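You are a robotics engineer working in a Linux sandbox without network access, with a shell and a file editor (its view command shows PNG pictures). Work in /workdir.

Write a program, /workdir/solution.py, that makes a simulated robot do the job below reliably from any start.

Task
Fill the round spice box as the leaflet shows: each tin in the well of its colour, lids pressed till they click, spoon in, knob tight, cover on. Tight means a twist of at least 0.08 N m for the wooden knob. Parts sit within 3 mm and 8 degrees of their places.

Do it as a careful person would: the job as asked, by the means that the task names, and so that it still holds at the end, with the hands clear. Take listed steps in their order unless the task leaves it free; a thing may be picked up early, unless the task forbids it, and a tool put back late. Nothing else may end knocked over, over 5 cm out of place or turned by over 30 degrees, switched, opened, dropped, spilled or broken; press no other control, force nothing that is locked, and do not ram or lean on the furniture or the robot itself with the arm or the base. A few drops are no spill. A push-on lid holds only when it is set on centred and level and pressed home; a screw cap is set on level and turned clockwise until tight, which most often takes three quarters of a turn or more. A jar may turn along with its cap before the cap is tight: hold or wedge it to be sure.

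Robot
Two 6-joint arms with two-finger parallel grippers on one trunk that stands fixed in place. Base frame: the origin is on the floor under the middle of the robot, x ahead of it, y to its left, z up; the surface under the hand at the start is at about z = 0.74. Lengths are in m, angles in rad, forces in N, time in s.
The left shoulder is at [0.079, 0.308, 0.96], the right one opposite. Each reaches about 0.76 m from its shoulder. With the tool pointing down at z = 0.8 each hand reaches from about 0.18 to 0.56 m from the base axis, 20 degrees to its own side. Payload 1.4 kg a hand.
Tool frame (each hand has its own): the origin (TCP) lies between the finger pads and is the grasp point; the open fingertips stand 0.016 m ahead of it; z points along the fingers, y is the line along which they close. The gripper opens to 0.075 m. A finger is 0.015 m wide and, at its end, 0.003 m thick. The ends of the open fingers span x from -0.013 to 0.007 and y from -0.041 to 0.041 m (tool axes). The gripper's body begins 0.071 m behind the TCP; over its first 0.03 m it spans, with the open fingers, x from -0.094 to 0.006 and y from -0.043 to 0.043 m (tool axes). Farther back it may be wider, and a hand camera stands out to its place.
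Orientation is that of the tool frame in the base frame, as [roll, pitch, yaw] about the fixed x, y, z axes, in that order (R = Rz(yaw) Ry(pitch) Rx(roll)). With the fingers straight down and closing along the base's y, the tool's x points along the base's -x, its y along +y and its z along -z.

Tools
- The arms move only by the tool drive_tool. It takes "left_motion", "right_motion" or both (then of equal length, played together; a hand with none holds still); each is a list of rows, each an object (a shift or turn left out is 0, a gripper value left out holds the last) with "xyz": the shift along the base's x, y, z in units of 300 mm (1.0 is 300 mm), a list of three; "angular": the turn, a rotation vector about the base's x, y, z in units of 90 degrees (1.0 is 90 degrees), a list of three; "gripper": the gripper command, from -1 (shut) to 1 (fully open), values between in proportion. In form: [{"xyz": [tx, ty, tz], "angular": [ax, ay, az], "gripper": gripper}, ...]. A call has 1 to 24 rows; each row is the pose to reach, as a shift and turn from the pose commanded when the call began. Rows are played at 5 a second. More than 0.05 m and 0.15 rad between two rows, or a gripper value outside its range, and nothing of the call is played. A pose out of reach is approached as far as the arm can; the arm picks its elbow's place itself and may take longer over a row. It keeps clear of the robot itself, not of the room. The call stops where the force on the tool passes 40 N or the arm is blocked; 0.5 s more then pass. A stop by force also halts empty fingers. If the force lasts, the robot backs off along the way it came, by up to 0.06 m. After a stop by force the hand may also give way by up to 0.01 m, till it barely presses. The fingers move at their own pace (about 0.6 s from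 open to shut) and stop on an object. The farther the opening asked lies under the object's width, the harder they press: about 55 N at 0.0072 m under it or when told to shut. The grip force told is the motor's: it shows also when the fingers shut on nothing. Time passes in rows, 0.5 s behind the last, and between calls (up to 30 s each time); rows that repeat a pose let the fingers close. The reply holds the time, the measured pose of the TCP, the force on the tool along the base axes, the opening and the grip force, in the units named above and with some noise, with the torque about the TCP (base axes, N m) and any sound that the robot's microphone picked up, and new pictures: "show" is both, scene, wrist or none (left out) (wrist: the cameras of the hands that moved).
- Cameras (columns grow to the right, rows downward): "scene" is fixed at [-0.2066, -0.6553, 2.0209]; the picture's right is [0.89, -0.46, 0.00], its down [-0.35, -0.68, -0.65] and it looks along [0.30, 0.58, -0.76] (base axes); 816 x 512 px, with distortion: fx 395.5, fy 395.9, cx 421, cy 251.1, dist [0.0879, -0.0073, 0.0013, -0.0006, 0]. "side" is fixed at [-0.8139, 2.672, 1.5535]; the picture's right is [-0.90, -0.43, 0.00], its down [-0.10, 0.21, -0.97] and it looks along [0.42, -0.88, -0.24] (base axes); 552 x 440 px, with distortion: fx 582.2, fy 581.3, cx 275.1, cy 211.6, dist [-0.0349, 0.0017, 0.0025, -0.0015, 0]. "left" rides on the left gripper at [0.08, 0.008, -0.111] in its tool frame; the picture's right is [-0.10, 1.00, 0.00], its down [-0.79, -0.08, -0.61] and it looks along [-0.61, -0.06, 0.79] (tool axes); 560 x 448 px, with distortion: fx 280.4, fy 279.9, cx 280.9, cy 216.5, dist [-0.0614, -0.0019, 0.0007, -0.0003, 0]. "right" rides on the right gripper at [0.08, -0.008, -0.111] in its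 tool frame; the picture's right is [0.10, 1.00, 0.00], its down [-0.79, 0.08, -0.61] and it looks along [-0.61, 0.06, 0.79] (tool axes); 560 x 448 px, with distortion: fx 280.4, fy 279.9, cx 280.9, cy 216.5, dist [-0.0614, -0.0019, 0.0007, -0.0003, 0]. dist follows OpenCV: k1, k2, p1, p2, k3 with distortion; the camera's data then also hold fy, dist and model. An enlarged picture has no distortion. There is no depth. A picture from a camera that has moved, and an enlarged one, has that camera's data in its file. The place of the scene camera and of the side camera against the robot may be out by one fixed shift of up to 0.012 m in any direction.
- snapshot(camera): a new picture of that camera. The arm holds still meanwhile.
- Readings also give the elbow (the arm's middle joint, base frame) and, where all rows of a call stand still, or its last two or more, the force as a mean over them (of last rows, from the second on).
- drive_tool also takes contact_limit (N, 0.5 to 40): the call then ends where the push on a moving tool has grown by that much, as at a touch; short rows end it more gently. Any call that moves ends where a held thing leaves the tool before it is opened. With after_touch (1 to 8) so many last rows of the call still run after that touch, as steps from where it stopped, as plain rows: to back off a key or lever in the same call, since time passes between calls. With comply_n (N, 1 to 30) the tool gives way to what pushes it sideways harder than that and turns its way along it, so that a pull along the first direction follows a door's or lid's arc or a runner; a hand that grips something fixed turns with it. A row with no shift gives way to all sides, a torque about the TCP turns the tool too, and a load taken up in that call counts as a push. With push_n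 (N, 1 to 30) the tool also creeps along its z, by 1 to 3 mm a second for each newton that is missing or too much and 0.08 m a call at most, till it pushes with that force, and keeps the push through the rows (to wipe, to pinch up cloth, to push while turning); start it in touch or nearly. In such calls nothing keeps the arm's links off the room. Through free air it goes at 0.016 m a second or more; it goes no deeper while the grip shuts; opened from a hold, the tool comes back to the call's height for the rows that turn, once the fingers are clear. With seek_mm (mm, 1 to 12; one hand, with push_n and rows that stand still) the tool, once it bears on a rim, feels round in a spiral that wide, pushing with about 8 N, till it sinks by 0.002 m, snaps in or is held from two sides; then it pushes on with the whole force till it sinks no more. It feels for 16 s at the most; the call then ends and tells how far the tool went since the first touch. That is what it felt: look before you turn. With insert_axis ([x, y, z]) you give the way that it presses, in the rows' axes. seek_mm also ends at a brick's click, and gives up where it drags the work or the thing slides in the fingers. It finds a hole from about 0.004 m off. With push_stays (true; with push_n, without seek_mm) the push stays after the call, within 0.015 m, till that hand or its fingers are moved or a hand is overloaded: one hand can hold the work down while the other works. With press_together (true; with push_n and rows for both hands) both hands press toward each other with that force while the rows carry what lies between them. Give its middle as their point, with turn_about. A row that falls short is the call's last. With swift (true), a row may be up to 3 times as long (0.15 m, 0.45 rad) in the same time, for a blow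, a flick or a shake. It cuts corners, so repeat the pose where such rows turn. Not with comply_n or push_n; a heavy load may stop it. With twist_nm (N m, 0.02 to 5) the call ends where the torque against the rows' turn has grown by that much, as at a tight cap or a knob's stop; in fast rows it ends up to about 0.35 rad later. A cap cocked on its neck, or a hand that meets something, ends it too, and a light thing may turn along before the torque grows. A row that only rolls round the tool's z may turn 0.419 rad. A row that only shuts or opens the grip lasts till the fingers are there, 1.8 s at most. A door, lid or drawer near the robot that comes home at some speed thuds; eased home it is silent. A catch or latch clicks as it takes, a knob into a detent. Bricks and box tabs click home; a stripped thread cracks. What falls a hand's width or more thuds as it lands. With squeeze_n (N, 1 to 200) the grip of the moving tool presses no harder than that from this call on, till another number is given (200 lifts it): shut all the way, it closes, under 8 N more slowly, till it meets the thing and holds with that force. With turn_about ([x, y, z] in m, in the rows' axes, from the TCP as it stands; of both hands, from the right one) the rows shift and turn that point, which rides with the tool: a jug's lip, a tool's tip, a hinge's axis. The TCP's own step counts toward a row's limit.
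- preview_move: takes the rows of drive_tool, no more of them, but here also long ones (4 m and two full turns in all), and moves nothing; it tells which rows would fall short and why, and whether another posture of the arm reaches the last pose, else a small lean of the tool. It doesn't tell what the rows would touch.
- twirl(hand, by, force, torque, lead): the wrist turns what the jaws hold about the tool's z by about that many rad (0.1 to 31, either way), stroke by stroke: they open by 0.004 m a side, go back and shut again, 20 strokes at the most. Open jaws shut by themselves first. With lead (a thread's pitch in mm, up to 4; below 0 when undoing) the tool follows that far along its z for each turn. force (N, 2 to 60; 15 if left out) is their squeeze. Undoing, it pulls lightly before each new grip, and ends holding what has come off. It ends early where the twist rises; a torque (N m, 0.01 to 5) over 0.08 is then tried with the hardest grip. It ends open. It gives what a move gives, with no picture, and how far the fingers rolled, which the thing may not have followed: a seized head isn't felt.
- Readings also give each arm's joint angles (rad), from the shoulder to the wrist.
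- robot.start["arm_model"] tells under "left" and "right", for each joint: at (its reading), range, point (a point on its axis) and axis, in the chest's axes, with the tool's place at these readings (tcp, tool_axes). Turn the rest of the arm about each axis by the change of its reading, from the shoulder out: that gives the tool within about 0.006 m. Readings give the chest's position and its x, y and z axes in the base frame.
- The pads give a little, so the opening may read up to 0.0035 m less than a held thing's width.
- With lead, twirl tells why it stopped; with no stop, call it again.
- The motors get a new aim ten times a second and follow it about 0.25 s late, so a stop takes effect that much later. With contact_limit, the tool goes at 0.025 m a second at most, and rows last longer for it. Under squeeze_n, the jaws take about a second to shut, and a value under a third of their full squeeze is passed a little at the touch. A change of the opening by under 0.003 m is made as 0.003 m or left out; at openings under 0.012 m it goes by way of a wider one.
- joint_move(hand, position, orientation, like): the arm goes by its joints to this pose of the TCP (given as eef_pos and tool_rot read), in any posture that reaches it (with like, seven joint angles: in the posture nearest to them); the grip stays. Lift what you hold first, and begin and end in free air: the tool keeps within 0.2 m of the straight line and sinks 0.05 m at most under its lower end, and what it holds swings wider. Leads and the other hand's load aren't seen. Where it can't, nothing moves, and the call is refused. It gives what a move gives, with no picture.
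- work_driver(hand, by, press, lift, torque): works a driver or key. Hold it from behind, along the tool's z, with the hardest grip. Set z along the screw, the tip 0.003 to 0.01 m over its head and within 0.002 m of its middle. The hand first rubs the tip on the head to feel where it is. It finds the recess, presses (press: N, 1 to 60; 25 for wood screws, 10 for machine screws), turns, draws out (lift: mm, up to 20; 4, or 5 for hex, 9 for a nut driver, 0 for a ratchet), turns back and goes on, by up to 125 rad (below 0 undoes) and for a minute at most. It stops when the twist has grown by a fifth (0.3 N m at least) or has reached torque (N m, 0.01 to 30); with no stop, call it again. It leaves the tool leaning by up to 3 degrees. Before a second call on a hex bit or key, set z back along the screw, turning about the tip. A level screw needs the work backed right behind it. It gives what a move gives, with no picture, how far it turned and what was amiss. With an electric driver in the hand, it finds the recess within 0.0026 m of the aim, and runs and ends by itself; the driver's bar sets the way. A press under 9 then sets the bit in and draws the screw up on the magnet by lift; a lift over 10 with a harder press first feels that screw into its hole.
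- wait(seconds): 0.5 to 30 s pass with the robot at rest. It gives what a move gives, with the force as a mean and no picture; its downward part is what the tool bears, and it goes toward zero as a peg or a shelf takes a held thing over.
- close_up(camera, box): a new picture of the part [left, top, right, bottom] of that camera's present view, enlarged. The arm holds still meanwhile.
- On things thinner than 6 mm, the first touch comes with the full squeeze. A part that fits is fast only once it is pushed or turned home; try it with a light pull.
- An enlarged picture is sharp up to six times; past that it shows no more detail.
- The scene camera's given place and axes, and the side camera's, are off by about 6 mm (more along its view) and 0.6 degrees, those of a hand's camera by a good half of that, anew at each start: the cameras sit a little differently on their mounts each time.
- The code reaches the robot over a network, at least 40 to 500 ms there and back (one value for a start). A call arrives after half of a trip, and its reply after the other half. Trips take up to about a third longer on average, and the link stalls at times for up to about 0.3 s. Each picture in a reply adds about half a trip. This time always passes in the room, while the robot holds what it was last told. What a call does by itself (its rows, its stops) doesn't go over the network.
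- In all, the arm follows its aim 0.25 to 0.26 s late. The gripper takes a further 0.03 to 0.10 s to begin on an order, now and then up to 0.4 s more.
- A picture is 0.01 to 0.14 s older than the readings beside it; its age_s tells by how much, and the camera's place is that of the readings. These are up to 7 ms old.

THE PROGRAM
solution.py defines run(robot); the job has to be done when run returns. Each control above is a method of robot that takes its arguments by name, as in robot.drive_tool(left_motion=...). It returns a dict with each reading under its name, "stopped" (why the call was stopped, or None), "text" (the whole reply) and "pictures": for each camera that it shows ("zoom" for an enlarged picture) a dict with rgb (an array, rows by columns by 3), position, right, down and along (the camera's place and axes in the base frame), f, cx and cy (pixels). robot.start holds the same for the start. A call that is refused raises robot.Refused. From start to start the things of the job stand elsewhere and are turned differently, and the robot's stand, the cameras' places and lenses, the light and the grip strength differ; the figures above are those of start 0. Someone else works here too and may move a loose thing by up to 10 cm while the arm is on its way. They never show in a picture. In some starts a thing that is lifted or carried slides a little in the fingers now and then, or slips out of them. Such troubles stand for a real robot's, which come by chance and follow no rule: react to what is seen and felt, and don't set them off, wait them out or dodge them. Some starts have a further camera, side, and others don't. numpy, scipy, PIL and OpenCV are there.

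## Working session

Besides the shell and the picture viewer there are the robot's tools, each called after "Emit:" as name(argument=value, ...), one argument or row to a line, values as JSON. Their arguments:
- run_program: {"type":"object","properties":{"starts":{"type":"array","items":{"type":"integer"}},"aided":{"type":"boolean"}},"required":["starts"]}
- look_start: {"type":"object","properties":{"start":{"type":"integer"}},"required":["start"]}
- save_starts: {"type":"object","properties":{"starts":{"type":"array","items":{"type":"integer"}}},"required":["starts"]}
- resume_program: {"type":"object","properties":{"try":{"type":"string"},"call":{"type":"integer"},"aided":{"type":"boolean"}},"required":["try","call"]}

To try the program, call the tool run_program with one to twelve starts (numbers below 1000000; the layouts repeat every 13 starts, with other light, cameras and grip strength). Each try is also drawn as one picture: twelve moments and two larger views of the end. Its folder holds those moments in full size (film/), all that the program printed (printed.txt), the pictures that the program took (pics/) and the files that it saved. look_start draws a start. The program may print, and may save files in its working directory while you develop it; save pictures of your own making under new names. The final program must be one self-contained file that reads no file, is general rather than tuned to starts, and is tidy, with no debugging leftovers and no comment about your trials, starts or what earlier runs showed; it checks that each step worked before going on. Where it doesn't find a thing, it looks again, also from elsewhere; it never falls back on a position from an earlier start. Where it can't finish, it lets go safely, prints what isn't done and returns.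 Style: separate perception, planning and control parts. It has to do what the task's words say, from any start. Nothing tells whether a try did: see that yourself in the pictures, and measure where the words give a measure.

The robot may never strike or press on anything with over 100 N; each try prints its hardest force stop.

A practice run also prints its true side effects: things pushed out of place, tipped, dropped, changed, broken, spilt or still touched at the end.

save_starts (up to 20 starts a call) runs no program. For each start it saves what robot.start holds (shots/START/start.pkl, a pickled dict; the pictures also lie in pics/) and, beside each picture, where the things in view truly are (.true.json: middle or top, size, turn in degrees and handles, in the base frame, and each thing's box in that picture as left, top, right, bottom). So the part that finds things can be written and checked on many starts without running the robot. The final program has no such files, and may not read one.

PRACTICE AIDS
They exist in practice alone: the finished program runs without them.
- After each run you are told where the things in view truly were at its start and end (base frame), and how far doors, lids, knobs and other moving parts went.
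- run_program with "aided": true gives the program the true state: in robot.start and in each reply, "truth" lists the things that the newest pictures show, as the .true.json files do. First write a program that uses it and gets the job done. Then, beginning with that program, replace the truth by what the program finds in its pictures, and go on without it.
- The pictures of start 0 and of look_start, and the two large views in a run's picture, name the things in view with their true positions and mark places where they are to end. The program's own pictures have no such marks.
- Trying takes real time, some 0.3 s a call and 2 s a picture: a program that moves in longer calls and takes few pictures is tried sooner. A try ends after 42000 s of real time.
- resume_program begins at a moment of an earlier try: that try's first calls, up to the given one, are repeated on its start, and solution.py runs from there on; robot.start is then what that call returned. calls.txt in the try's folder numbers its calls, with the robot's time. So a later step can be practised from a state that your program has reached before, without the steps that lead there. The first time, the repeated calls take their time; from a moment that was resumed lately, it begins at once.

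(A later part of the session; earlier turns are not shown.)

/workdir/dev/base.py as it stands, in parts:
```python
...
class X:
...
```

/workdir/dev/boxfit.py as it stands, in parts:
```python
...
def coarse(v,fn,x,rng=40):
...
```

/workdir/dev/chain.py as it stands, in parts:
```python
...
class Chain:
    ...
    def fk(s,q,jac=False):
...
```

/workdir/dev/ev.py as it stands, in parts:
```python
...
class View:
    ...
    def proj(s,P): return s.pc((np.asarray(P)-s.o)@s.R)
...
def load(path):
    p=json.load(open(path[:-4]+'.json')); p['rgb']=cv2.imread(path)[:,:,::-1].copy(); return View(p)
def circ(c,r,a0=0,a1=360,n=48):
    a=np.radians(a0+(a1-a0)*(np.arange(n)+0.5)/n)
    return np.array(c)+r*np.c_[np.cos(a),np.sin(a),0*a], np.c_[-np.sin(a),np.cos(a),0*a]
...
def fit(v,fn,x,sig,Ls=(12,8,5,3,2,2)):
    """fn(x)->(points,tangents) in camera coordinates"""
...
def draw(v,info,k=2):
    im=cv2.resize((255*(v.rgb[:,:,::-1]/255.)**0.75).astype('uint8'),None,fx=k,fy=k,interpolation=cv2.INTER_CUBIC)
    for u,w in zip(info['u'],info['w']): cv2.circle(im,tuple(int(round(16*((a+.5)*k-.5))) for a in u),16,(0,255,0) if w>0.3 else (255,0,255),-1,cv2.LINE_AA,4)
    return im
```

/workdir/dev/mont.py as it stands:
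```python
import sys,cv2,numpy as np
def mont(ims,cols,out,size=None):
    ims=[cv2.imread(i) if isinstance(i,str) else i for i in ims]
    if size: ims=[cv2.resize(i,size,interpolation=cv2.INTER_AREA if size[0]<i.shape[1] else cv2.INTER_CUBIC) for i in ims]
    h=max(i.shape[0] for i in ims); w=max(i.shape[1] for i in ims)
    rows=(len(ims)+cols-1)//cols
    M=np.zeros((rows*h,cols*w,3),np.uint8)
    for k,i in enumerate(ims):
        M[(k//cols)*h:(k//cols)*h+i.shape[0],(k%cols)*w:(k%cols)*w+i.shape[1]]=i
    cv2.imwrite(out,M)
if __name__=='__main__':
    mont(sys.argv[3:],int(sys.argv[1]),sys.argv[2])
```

View /workdir/v/a.png

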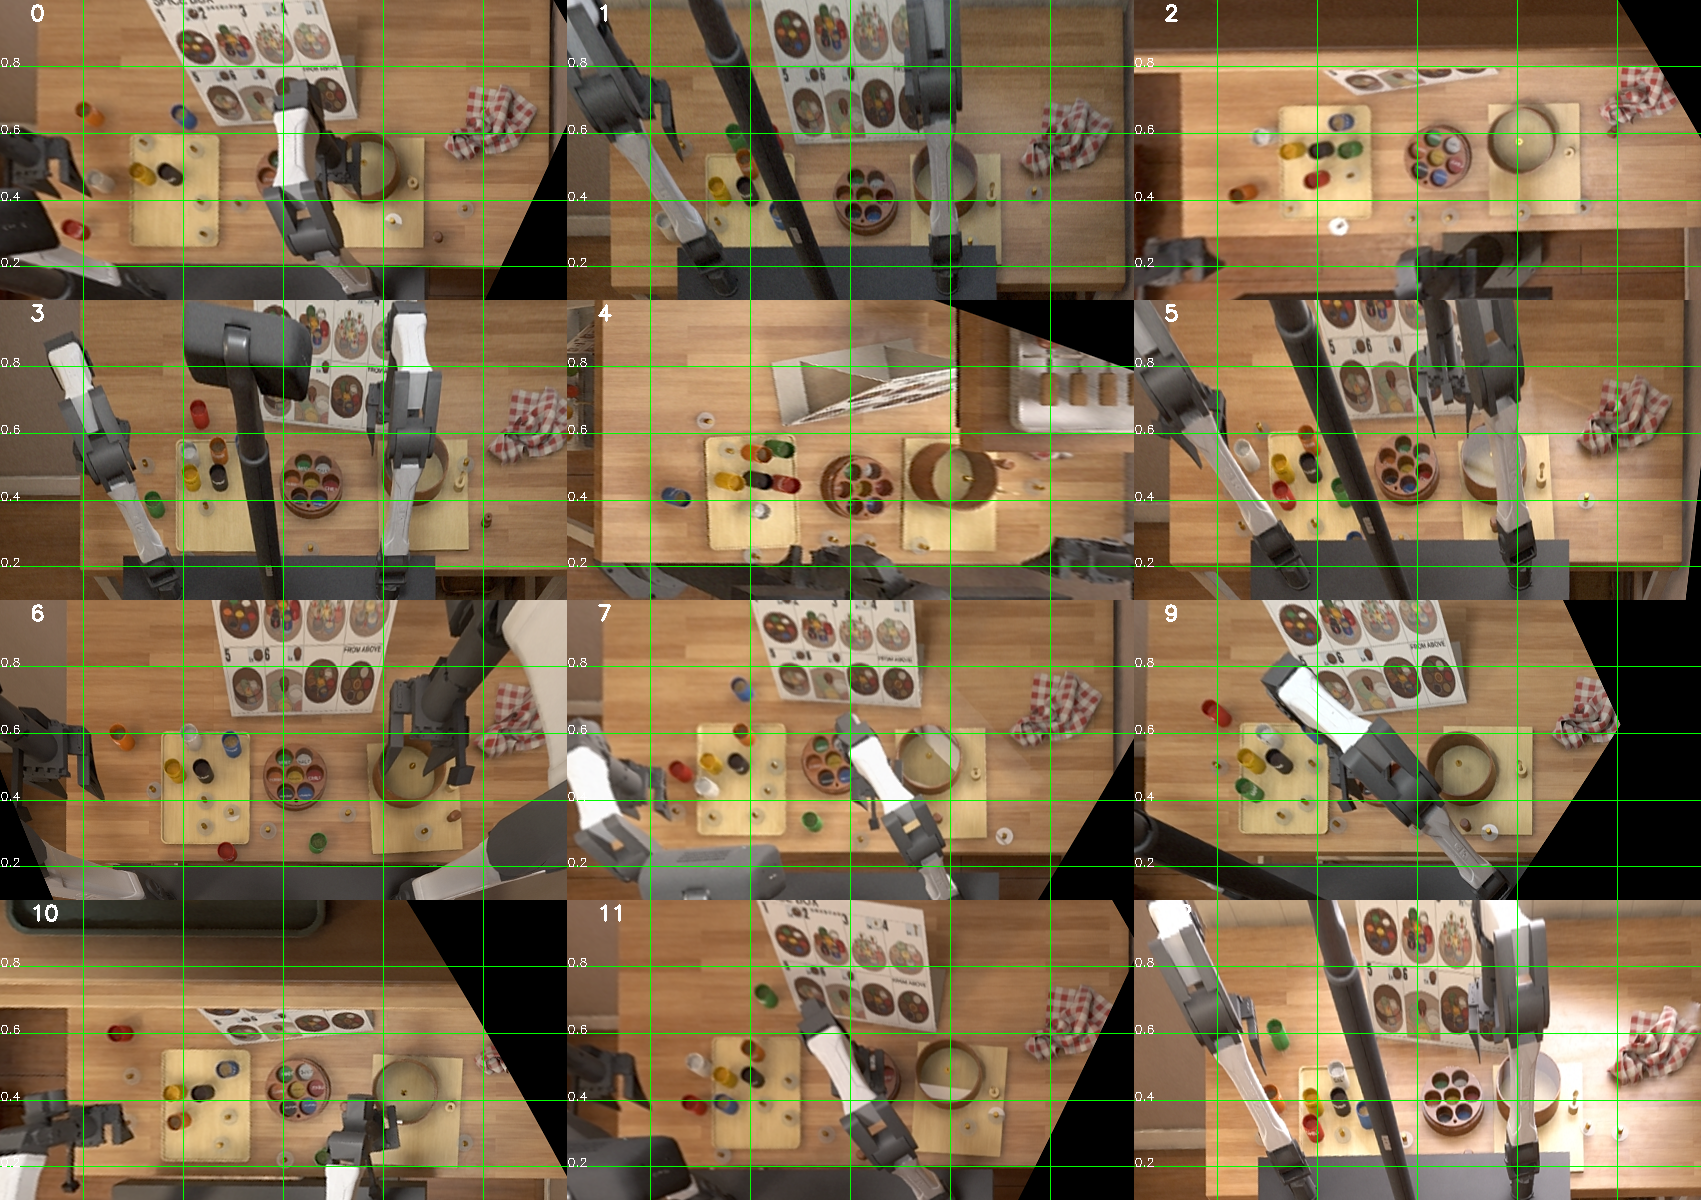

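```bash
mkdir -p /workdir/src; cd /workdir; cat > src/00_head.py <<'EOF'
"""Fill the round spice box: tins, lids, spoon, knob, cover.

The file has four parts.  Geometry holds the known shapes of the parts and of the robot.
Perception finds those shapes in the hand cameras' pictures.  Planning chooses hands, grasps
and paths.  Control moves the soft arms, and does and checks each step of the job.
"""
from dataclasses import dataclass, field
from functools import cached_property
from itertools import product

import cv2
import numpy as np
from scipy.optimize import least_squares, linear_sum_assignment
from scipy.spatial import ConvexHull
from scipy.spatial.transform import Rotation

MM = 0.001
DEG = np.pi / 180
UP = np.array([0.0, 0.0, 1.0])


# ======================================================================================
# Geometry
# ======================================================================================

def turn(vector):
    """Rotation matrix of a rotation vector."""
    return cv2.Rodrigues(np.array(vector, float))[0]


def turn_of(matrix):
    """Rotation vector of a rotation matrix."""
    return Rotation.from_matrix(matrix).as_rotvec()


def turn_between(a, b):
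    """Shortest rotation vector that takes the unit vector a to b."""
    axis = np.cross(a, b)
    return axis / max(np.linalg.norm(axis), 1e-12) * np.arctan2(np.linalg.norm(axis), a @ b)


def wrap(angle):
    return (angle + np.pi) % (2 * np.pi) - np.pi


def heading(vector):
    return np.arctan2(vector[1], vector[0])


def level(angle):
    """Horizontal unit vector of that heading."""
    return np.array([np.cos(angle), np.sin(angle), 0.0])


def apart(a, b):
    """Horizontal distance."""
    return np.hypot(a[0] - b[0], a[1] - b[1])


class Pose:
    """A rigid frame with origin p and axes R."""

    def __init__(self, p=(0.0, 0.0, 0.0), R=np.eye(3)):
        self.p, self.R = np.array(p, float), np.array(R, float)

    def __matmul__(self, other):
        return Pose(self.p + self.R @ other.p, self.R @ other.R)

    def inverse(self):
        return Pose(-self.p @ self.R, self.R.T)

    def place(self, points):
        return np.asarray(points) @ self.R.T + self.p

    def local(self, points):
        return (np.asarray(points) - self.p) @ self.R

    def moved(self, shift, rotation=(0.0, 0.0, 0.0)):
        """Shifted, and turned about its own origin."""
        return Pose(self.p + shift, turn(rotation) @ self.R)

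    def raised(self, height):
        return Pose(self.p + height * UP, self.R)

    def toward(self, other, share):
        return self.moved(share * (other.p - self.p), share * turn_of(other.R @ self.R.T))

    @property
    def axis(self):
        return self.R[:, 2]

    @property
    def lean(self):
        return np.arccos(np.clip(self.R[2, 2], -1, 1))

    @property
    def yaw(self):
        return heading(self.R[:, 0])

EOF
cat > dev/meas.py <<'EOF'
import sys,pickle; sys.path.insert(0,'dev')
from ev import *
from chain import *
from mont import mont
np.set_printoptions(precision=2,suppress=True,linewidth=200)
st=pickle.load(open('shots/0/start.pkl','rb'))
CAL={'right':np.r_[np.radians([0.11,0.51,-0.02,-0.14,0.74,-0.47]),-2.6e-3,-0.16e-3,-1.79e-3,np.radians([0.15,0.27,-0.03])],
     'left':np.r_[np.radians([-0.87,0.1,1.04,-0.46,-1.29,1.16]),0.51e-3,-1.15e-3,-5.41e-3,np.radians([-0.37,0.04,-0.04])]}
def views(run):
    out=[]
    for tag,r,cmd in pickle.load(open(f'runs/{run}/log.pkl','rb')):
        if tag=='go': last=r; continue
        k=list(r['pictures'])[0]
        if k!='zoom': h=k
        if tag in('leaf','side'): continue
        v=View(r['pictures'][k]); C=Chain(st,h); x=CAL[h]; q=np.array(last[h+'_joint angles'])[J]
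        p,R=C.fk(q); p2,R2=C.fk(q+x[:6]); v.o=p2+R2@(R.T@(v.o-p)+x[6:9]); v.R=R2@Rot.from_rotvec(x[9:12]).as_matrix()@R.T@v.R
        v.tag=tag; v.zoom=k=='zoom'; v.last=last; out.append(v)
    return out
def section(v,c,w=35,z0=0.735,z1=0.815,k=8):
    """picture resampled on the upright plane through c that faces the camera"""
    d=np.array(c)-v.o[:2]; d/=np.linalg.norm(d); s=np.array([d[1],-d[0],0])
    a,b=np.meshgrid(np.arange(-w,w,1/k)/1e3,np.arange(z1*1e3,z0*1e3,-1/k)/1e3)
    P=np.r_[c,0]+a[...,None]*s+b[...,None]*np.array([0,0,1.]); u=v.proj(P).astype('float32')
    im=cv2.remap(v.rgb[:,:,::-1].copy(),u[...,0],u[...,1],cv2.INTER_CUBIC); return (255*(im/255.)**0.6).astype('uint8')
def rev(v,c,z,rings,names,x0,fixed,free_z=False,Ls=(14,10,7,5,3,2,2)):
    """rings(x)-> list of (r,z,a0,a1) with angles measured from the direction to the camera"""
    from boxfit import coarse
    c=np.r_[c,z]; a=np.degrees(np.arctan2(*(v.o-c)[[1,0]]))
    def fn(x):
        R=Rot.from_rotvec(x[3:6]).as_matrix(); d=dict(zip(names,x[6:])); d.update(fixed)
        cs=[circ([0,0,zz],r,a+a0,a+a1,max(8,int((a1-a0)/6))) for r,zz,a0,a1 in rings(d)]
        return (np.vstack([k[0] for k in cs])@R.T)@v.R+x[:3],np.vstack([k[1] for k in cs])@R.T@v.R
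    x=np.r_[(c-v.o)@v.R,0,0,0,x0]; x=coarse(v,fn,x,60)
    x,i=fit(v,fn,x,[.005,.005,.005,.004,.004,1e-6]+[.002]*len(x0),Ls)
    print('  at',np.round((v.o+v.R@x[:3])*1e3,1),'tilt',np.degrees(x[3:5]),{n:round(float(a*1e3),2) for n,a in zip(names,x[6:])},'inl %.2f'%i['inl'])
    return draw(v,i,1)
if __name__=='__main__':
    V=[v for v in views('003_start0') if v.zoom]; print([v.tag for v in V]); out=[]
    for v in V:
        print(v.tag)
        if v.tag=='tin': out.append(rev(v,[0.438,0.545],0.74,lambda d:[(0.025,d['h'],110,250),(d['ri'],d['h'],0,360),(d['rb'],0,-70,70)],['h','ri','rb'],[0.042,0.0232,0.0245],{}))
        if v.tag=='lid': out.append(rev(v,[0.37,-0.532],0.74,lambda d:[(0.0255,d['zd'],0,360),(d['rk'],d['zd'],-70,70),(d['rt'],0.022,0,360),(d['rk'],d['zc'],-70,70),(d['ri'],d['zi'],0,360)],['zd','rk','rt','zc','ri','zi'],[0.006,0.007,0.0055,0.0205,0.021,0.005],{}))
        if v.tag=='stud': out.append(rev(v,[0.479,-0.245],0.81,lambda d:[(d['rt'],0,0,360),(d['rw'],d['zw'],0,360),(d['rw'],d['zg'],-70,70),(d['rs'],d['zw'],-70,70)],['rt','rw','zw','zg','rs'],[0.002,0.009,-0.012,-0.014,0.003],{}))
        if v.tag=='spoon': out.append(rev(v,[0.439,-0.38],0.748,lambda d:[(d['r'],0,-70,70),(d['r'],d['h'],-150,150),(d['ri'],d['h'],-110,110)],['r','h','ri'],[0.015,0.02,0.0055],{}))
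        if v.tag=='knob': out.append(rev(v,[0.273,-0.452],0.74,lambda d:[(d['rb'],0,-70,70),(d['r'],d['z1'],-70,70),(d['r'],d['z2'],-100,100),(d['rt'],d['h'],0,360)],['rb','r','z1','z2','rt','h'],[0.011,0.015,0.014,0.025,0.010,0.029],{}))
    mont(out,3,'v/a.png')
EOF
python3 dev/meas.py
```

```text
['spoon', 'spoon', 'stud', 'lid', 'lid', 'knob', 'knob', 'tin', 'tin']
spoon
  at [ 438.8 -383.6  747.4] tilt [-0.2497 -0.0513] {'r': 15.03, 'h': 20.14, 'ri': 5.58} inl 0.76
spoon
  at [ 437.5 -381.9  744.5] tilt [-0.0215  0.0367] {'r': 14.66, 'h': 20.57, 'ri': 6.34} inl 0.69
stud
  at [ 480.5 -245.3  810.9] tilt [-0.3069 -0.189 ] {'rt': 1.97, 'rw': 9.02, 'zw': -10.95, 'zg': -12.96, 'rs': 2.57} inl 0.90
lid
  at [ 368.8 -535.4  740.4] tilt [-0.6315  0.1703] {'zd': 7.98, 'rk': 7.5, 'rt': 6.03, 'zc': 23.11, 'ri': 22.02, 'zi': 4.42} inl 0.77
lid
  at [ 367.  -535.5  742.3] tilt [-0.3162  0.0116] {'zd': 6.99, 'rk': 7.03, 'rt': 5.87, 'zc': 19.68, 'ri': 21.29, 'zi': 4.77} inl 0.81
knob
  at [ 275.6 -457.7  745.2] tilt [-0.4134  0.2309] {'rb': 11.2, 'r': 14.62, 'z1': 15.18, 'z2': 24.89, 'rt': 10.69, 'h': 28.79} inl 0.93
knob
  at [ 277.6 -456.5  744.7] tilt [-0.4043  0.0929] {'rb': 11.48, 'r': 14.7, 'z1': 15.16, 'z2': 25.16, 'rt': 10.72, 'h': 29.07} inl 0.89
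tin
  at [434.1 549.3 736.2] tilt [0.2409 0.1324] {'h': 41.17, 'ri': 23.52, 'rb': 26.46} inl 0.71
tin
  at [433.4 547.2 738.5] tilt [1.1138 0.4607] {'h': 41.78, 'ri': 23.5, 'rb': 25.67} inl 0.88
```

View /workdir/v/a.png

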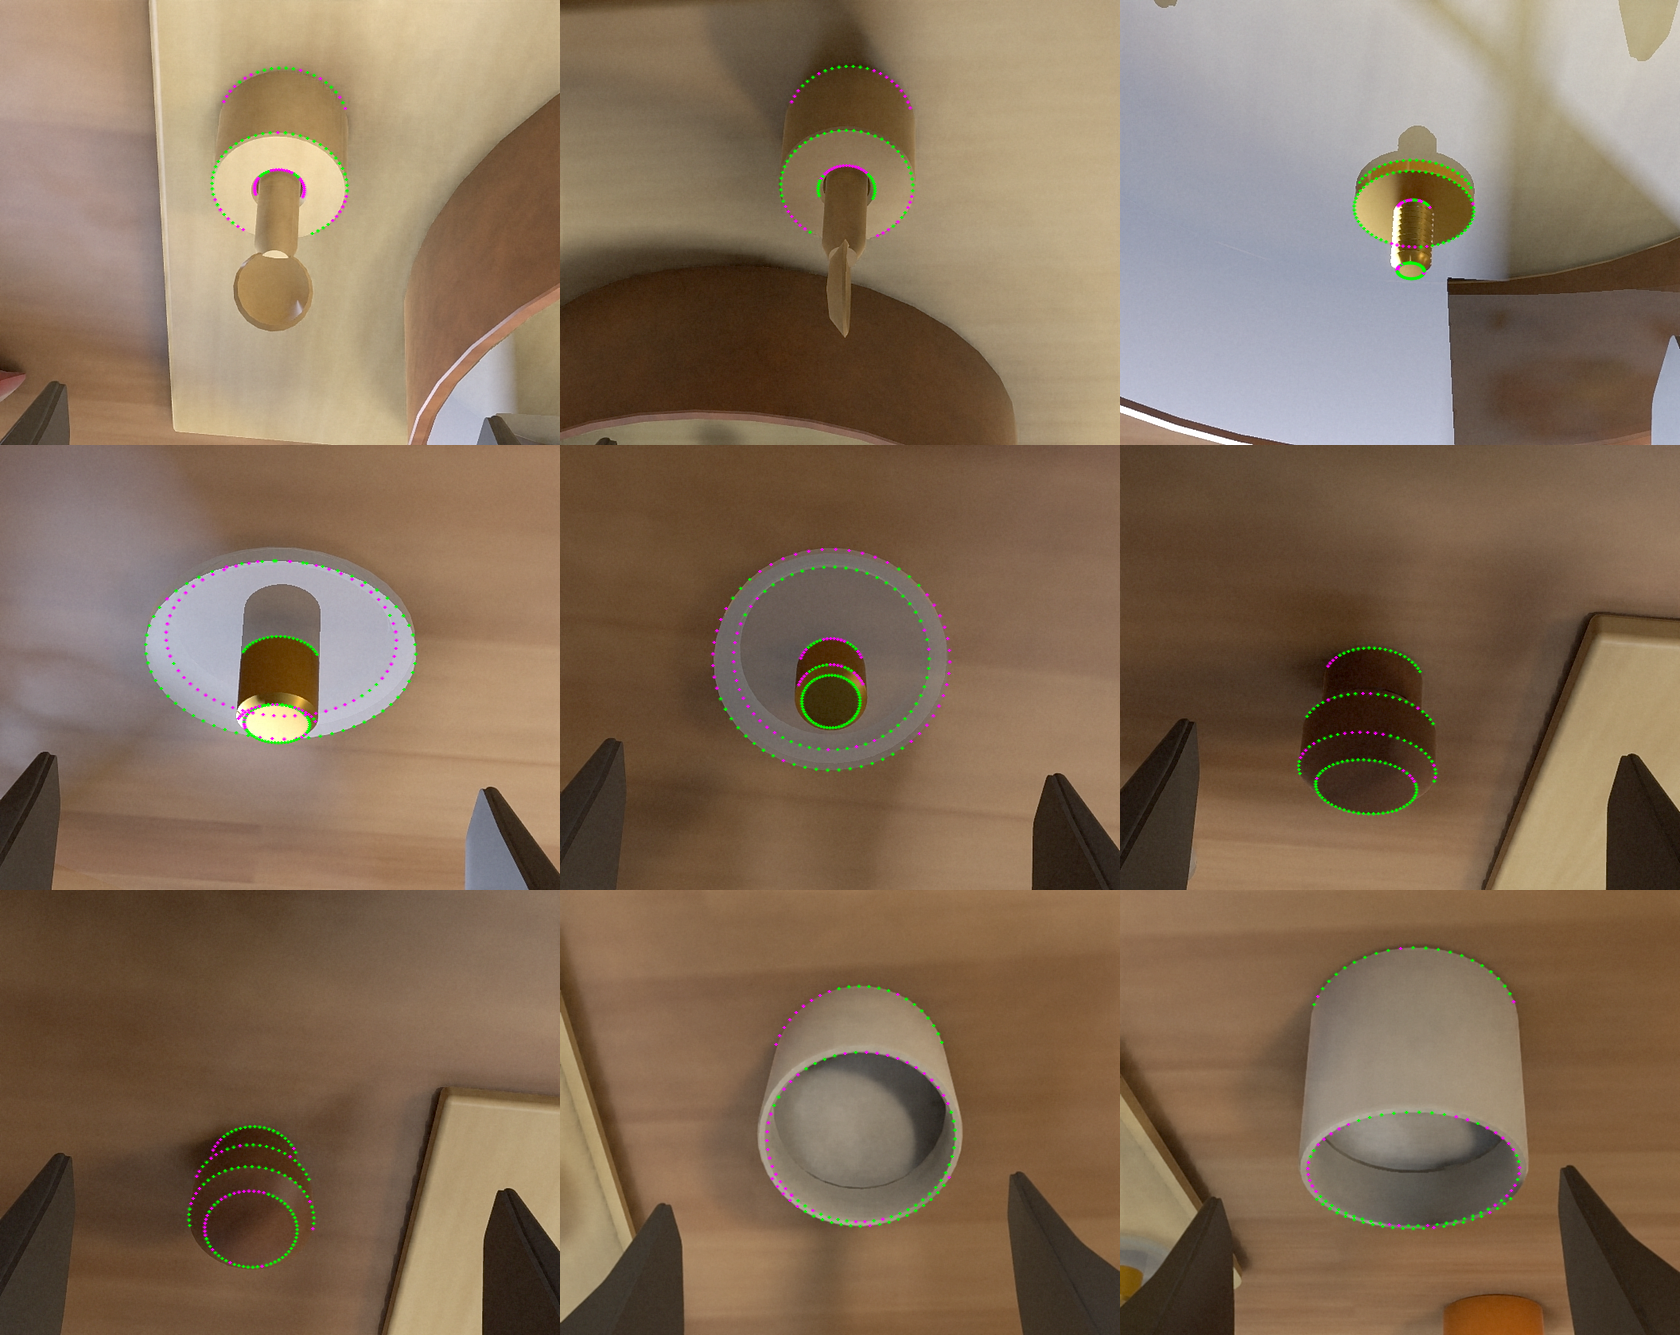

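```bash
cd /workdir; cat > dev/fing.py <<'EOF'
import sys,pickle; sys.path.insert(0,'dev')
from ev import *
from mont import mont
from scipy.optimize import least_squares
np.set_printoptions(precision=2,suppress=True,linewidth=200)
L=pickle.load(open('runs/006_start0/log.pkl','rb')); V=[]
def tool_view(p,r,h):
    v=View(p); R=Rot.from_euler('xyz',r[h+'_tool_rot']).as_matrix(); v.o=R.T@(v.o-r[h+'_eef_pos']); v.R=R.T@v.R; v.w=r[h+'_gripper_width']; return v
for t,r,c in L:
    if t=='go': last=r
    if t=='ownz': V.append(tool_view(r['pictures']['zoom'],last,'left'))
print([ (v.o*1e3).round(1) for v in V], V[0].R)
def tri(obs):
    # obs: view index, side, pixel
    def res(X): return np.concatenate([V[i].proj([X[0],s*(X[1]+V[i].w/2),X[2]])-u for i,s,u in obs])
    s=least_squares(res,[0,0,0.016],x_scale=1e-3); print(s.x*1e3,np.abs(s.fun).max()); return s.x
def contour(v):
    g=cv2.GaussianBlur(v.rgb[:,:,0].astype('float32'),(0,0),0.8); m=g<95
    n,lab,stt,_=cv2.connectedComponentsWithStats(m.astype('uint8')); m=np.isin(lab,[k for k in range(1,n) if stt[k,4]>4000])
    cs,_=cv2.findContours(m.astype('uint8'),cv2.RETR_EXTERNAL,cv2.CHAIN_APPROX_NONE); return cs
for i,v in enumerate(V):
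    for c in contour(v): print(i,[tuple(int(a) for a in p[0]) for p in cv2.approxPolyDP(c,1.0,True)])
ims=[]
for i in(0,2,4):
    for c in contour(V[i]):
        x,y=c[c[:,0,1].argmin(),0]; ims.append(cv2.resize((255*(V[i].rgb[y-8:y+62,x-35:x+35,::-1]/255.)**.5).astype('uint8'),None,fx=4.5,fy=4.5,interpolation=cv2.INTER_CUBIC))
mont(ims,5,'v/a.png')
EOF
python3 dev/fing.py
```

```text
[array([  80.7,    7.9, -110.9]), array([  80.6,    7.9, -110.9]), array([  80.8,    7.9, -110.8]), array([  80.6,    7.9, -110.9]), array([  80.5,    7.9, -111. ])] [[-0.1  -0.79 -0.61]
 [ 1.   -0.08 -0.06]
 [ 0.   -0.61  0.79]]
0 [(70, 165), (66, 165), (61, 168), (8, 245), (0, 253), (0, 444), (90, 444), (91, 378), (93, 363), (90, 217), (87, 200), (78, 170), (76, 167), (72, 167)]
0 [(472, 128), (466, 132), (463, 132), (460, 184), (472, 282), (494, 410), (499, 444), (559, 444), (559, 220), (537, 200), (485, 137), (477, 129)]
1 [(124, 163), (113, 161), (109, 164), (58, 247), (0, 307), (0, 444), (138, 444), (139, 319), (135, 206)]
1 [(421, 133), (413, 137), (412, 183), (423, 286), (433, 345), (447, 444), (559, 444), (559, 276), (500, 227), (483, 211), (434, 142), (425, 133)]
2 [(169, 159), (159, 157), (154, 161), (111, 242), (0, 367), (0, 444), (184, 444), (183, 286), (178, 199)]
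2 [(366, 141), (367, 186), (375, 273), (397, 427), (398, 444), (559, 444), (559, 340), (431, 220), (382, 141), (379, 138), (375, 137), (371, 140)]
3 [(217, 155), (207, 153), (203, 156), (166, 239), (92, 331), (85, 338), (79, 335), (69, 336), (67, 338), (67, 342), (70, 342), (75, 346), (72, 349), (70, 349), (73, 352), (64, 363), (57, 360), (46, 360), (39, 363), (34, 369), (32, 374), (32, 381), (34, 375), (44, 367), (55, 366), (59, 367), (60, 371), (2, 444), (232, 444), (230, 281), (228, 266), (225, 201)]
3 [(318, 145), (318, 170), (327, 278), (348, 444), (556, 444), (548, 421), (526, 389), (509, 369), (375, 229), (369, 221), (333, 147), (327, 142)]
4 [(80, 443), (465, 444), (459, 425), (438, 391), (308, 232), (297, 206), (278, 153), (273, 147), (261, 148), (257, 152), (230, 232), (225, 241)]
```

View /workdir/v/a.png

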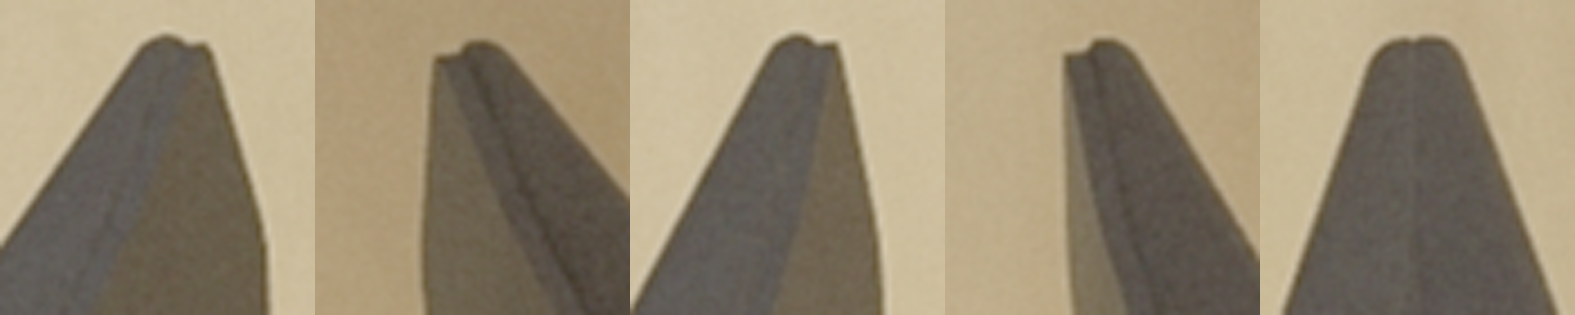

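```bash
cd /workdir && ls -la . dev src runs && cat src/00_head.py && cat dev/base.py && cat dev/chain.py
```

```text
.:
total 44
drwxr-xr-x  9 agent agent 4096 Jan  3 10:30 .
drwxr-xr-x 22 root  root  4096 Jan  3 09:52 ..
drwxr-xr-x  2 agent agent 4096 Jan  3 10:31 dev
drwxr-xr-x  2 agent agent 4096 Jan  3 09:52 pics
drwxr-xr-x 10 agent agent 4096 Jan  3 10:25 runs
drwxr-xr-x 15 agent agent 4096 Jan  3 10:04 shots
-rw-r--r--  1 agent agent 5114 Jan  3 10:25 solution.py
drwxr-xr-x  2 agent agent 4096 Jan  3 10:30 src
drwxr-xr-x  3 agent agent 4096 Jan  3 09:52 start0
drwxr-xr-x  2 agent agent 4096 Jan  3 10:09 v

dev:
total 232
drwxr-xr-x 2 agent agent   4096 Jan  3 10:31 .
drwxr-xr-x 9 agent agent   4096 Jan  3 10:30 ..
-rw-r--r-- 1 agent agent   2041 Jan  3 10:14 base.py
-rw-r--r-- 1 agent agent   2190 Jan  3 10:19 boxfit.py
-rw-r--r-- 1 agent agent   1840 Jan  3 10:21 cal.py
-rw-r--r-- 1 agent agent   1365 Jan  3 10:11 chain.py
-rw-r--r-- 1 agent agent   3303 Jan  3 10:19 ev.py
-rw-r--r-- 1 agent agent   1509 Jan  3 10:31 fing.py
-rw-r--r-- 1 agent agent   1321 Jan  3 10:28 fric.py
-rw-r--r-- 1 agent agent   1147 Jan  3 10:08 kin.py
-rw-r--r-- 1 agent agent   1036 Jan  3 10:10 map.py
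-rw-r--r-- 1 agent agent   3612 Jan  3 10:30 meas.py
-rw-r--r-- 1 agent agent    604 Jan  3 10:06 mont.py
-rw-r--r-- 1 agent agent 174754 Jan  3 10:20 plant.pkl
-rw-r--r-- 1 agent agent   1390 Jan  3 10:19 plant.py
-rw-r--r-- 1 agent agent   2219 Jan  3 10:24 stiff.py

runs:
total 40
drwxr-xr-x 10 agent agent 4096 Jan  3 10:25 .
drwxr-xr-x  9 agent agent 4096 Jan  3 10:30 ..
drwxr-xr-x  4 agent agent 4096 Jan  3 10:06 002_start0
drwxr-xr-x  4 agent agent 4096 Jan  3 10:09 003_start0
drwxr-xr-x  3 agent agent 4096 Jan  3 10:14 004_start0
drwxr-xr-x  4 agent agent 4096 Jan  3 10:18 005_start0
drwxr-xr-x  4 agent agent 4096 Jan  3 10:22 006_start0
drwxr-xr-x  4 agent agent 4096 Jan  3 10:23 007_start0
drwxr-xr-x  4 agent agent 4096 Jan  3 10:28 008_start0
drwxr-xr-x  4 agent agent 4096 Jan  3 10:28 008_start2

src:
total 12
drwxr-xr-x 2 agent agent 4096 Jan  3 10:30 .
drwxr-xr-x 9 agent agent 4096 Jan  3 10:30 ..
-rw-r--r-- 1 agent agent 2815 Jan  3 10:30 00_head.py
"""Fill the round spice box: tins, lids, spoon, knob, cover.

The file has four parts.  Geometry holds the known shapes of the parts and of the robot.
Perception finds those shapes in the hand cameras' pictures.  Planning chooses hands, grasps
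and paths.  Control moves the soft arms, and does and checks each step of the job.
"""
from dataclasses import dataclass, field
from functools import cached_property
from itertools import product

import cv2
import numpy as np
from scipy.optimize import least_squares, linear_sum_assignment
from scipy.spatial import ConvexHull
from scipy.spatial.transform import Rotation

MM = 0.001
DEG = np.pi / 180
UP = np.array([0.0, 0.0, 1.0])


# ======================================================================================
# Geometry
# ======================================================================================

def turn(vector):
    """Rotation matrix of a rotation vector."""
    return cv2.Rodrigues(np.array(vector, float))[0]


def turn_of(matrix):
    """Rotation vector of a rotation matrix."""
    return Rotation.from_matrix(matrix).as_rotvec()


def turn_between(a, b):
    """Shortest rotation vector that takes the unit vector a to b."""
    axis = np.cross(a, b)
    return axis / max(np.linalg.norm(axis), 1e-12) * np.arctan2(np.linalg.norm(axis), a @ b)


def wrap(angle):
    return (angle + np.pi) % (2 * np.pi) - np.pi


def heading(vector):
    return np.arctan2(vector[1], vector[0])


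def level(angle):
    """Horizontal unit vector of that heading."""
    return np.array([np.cos(angle), np.sin(angle), 0.0])


def apart(a, b):
    """Horizontal distance."""
    return np.hypot(a[0] - b[0], a[1] - b[1])


class Pose:
    """A rigid frame with origin p and axes R."""

    def __init__(self, p=(0.0, 0.0, 0.0), R=np.eye(3)):
        self.p, self.R = np.array(p, float), np.array(R, float)

    def __matmul__(self, other):
        return Pose(self.p + self.R @ other.p, self.R @ other.R)

    def inverse(self):
        return Pose(-self.p @ self.R, self.R.T)

    def place(self, points):
        return np.asarray(points) @ self.R.T + self.p

    def local(self, points):
        return (np.asarray(points) - self.p) @ self.R

    def moved(self, shift, rotation=(0.0, 0.0, 0.0)):
        """Shifted, and turned about its own origin."""
        return Pose(self.p + shift, turn(rotation) @ self.R)

    def raised(self, height):
        return Pose(self.p + height * UP, self.R)

    def toward(self, other, share):
        return self.moved(share * (other.p - self.p), share * turn_of(other.R @ self.R.T))

    @property
    def axis(self):
        return self.R[:, 2]

    @property
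    def lean(self):
        return np.arccos(np.clip(self.R[2, 2], -1, 1))

    @property
    def yaw(self):
        return heading(self.R[:, 0])

import numpy as np, pickle, cv2
from scipy.spatial.transform import Rotation as Rot
DOWN = np.diag([-1.0, 1.0, -1.0])
def rz(a): return Rot.from_rotvec([0,0,a]).as_matrix()
def ry(a): return Rot.from_rotvec([0,a,0]).as_matrix()
def rx(a): return Rot.from_rotvec([a,0,0]).as_matrix()
LOG=[]
class X:
    def __init__(s, robot):
        s.r=robot; s.last=robot.start
        s.cmd={h:s.pose(h) for h in ('left','right')}
        s.n=0
    def pose(s,h):
        return np.array(s.last[h+'_eef_pos']), Rot.from_euler('xyz',s.last[h+'_tool_rot']).as_matrix()
    def note(s,tag,rep):
        s.last=rep if 'time_s' in rep else s.last; LOG.append((tag,rep,{h:(v[0].copy(),v[1].copy()) for h,v in s.cmd.items()}))
        return rep
    def go(s,h,p,R=None,grip=None,step=0.045,hold=0,verbose=False,**kw):
        p0,R0=s.cmd[h]; p=np.array(p,float)
        R=R0 if R is None else R
        rv=Rot.from_matrix(R@R0.T).as_rotvec()
        n=int(max(1,np.ceil(np.linalg.norm(p-p0)/step),np.ceil(np.linalg.norm(rv)/0.14)))
        if n+hold>24:
            s.go(h,(p+p0)/2,Rot.from_rotvec(rv/2).as_matrix()@R0,grip,step)
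            return s.go(h,p,R,grip,step,hold,verbose,**kw)
        rows=[]
        for i in list(range(1,n+1))+[n]*hold:
            row={'xyz':list((p-p0)*i/n/0.3),'angular':list(rv*i/n/(np.pi/2))}
            if grip is not None: row['gripper']=grip
            rows.append(row)
        rep=s.r.drive_tool(**{h+'_motion':rows},**kw)
        s.cmd[h]=(p,R)
        s.note('go',rep)
        q,Q=s.pose(h)
        print('go',h,np.round(p,4),'err mm',np.round((q-p)*1e3,1),'deg',np.round(np.degrees(Rot.from_matrix(Q@R.T).as_rotvec()),1),'F',rep[h+'_contact_force'],'w',rep[h+'_gripper_width'],'t',rep['time_s'],rep['stopped'])
        if verbose: print(rep['text'])
        return rep
    def snap(s,c,tag='snap'):
        return s.note(tag,s.r.snapshot(camera=c))
    def zoom(s,c,box,tag='zoom'):
        return s.note(tag,s.r.close_up(camera=c,box=box))
    def save(s,name='log.pkl'):
        pickle.dump(LOG,open(name,'wb'))
import numpy as np
from scipy.spatial.transform import Rotation as Rot
J=[0,1,3,4,5,6]
def rotm(axis,a):
    x,y,z=axis; K=np.array([[0,-z,y],[z,0,-x],[-y,x,0]])
    return np.eye(3)+np.sin(a)*K+(1-np.cos(a))*K@K
class Chain:
    def __init__(s,start,h):
        m=start['arm_model'][h]; o=np.array(start['chest position'])
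        s.at=np.array(m['at'])[J]; s.lo,s.hi=np.array(m['range'])[J].T
        s.pts=np.array(m['point'])[J]+o; a=np.array(m['axis'])[J]; s.ax=a/np.linalg.norm(a,axis=1)[:,None]
        s.tcp=np.array(m['tcp'])+o; s.R=Rot.from_matrix(np.array(m['tool_axes']).T).as_matrix()
    def fk(s,q,jac=False):
        R=np.eye(3); t=np.zeros(3); A=[];P=[]
        for i in range(6):
            A.append(R@s.ax[i]); P.append(R@s.pts[i]+t)
            Ri=rotm(s.ax[i],q[i]-s.at[i]); t=t+R@(s.pts[i]-Ri@s.pts[i]); R=R@Ri
        p=R@s.tcp+t; Rt=R@s.R
        if not jac: return p,Rt
        A=np.array(A);P=np.array(P)
        return p,Rt,np.vstack([np.cross(A,p-P).T,A.T])
    def ik(s,p,R,q):
        q=np.array(q,float)
        for _ in range(60):
            p1,R1,Jm=s.fk(q,True)
            e=np.r_[p-p1,Rot.from_matrix(R@R1.T).as_rotvec()]
            if np.abs(e).max()<1e-6: break
            d=np.linalg.solve(Jm.T@Jm+1e-6*np.eye(6),Jm.T@e); d*=min(1,0.3/np.abs(d).max())
            q=np.clip(q+d,s.lo,s.hi)
        return q,np.abs(e).max()
```

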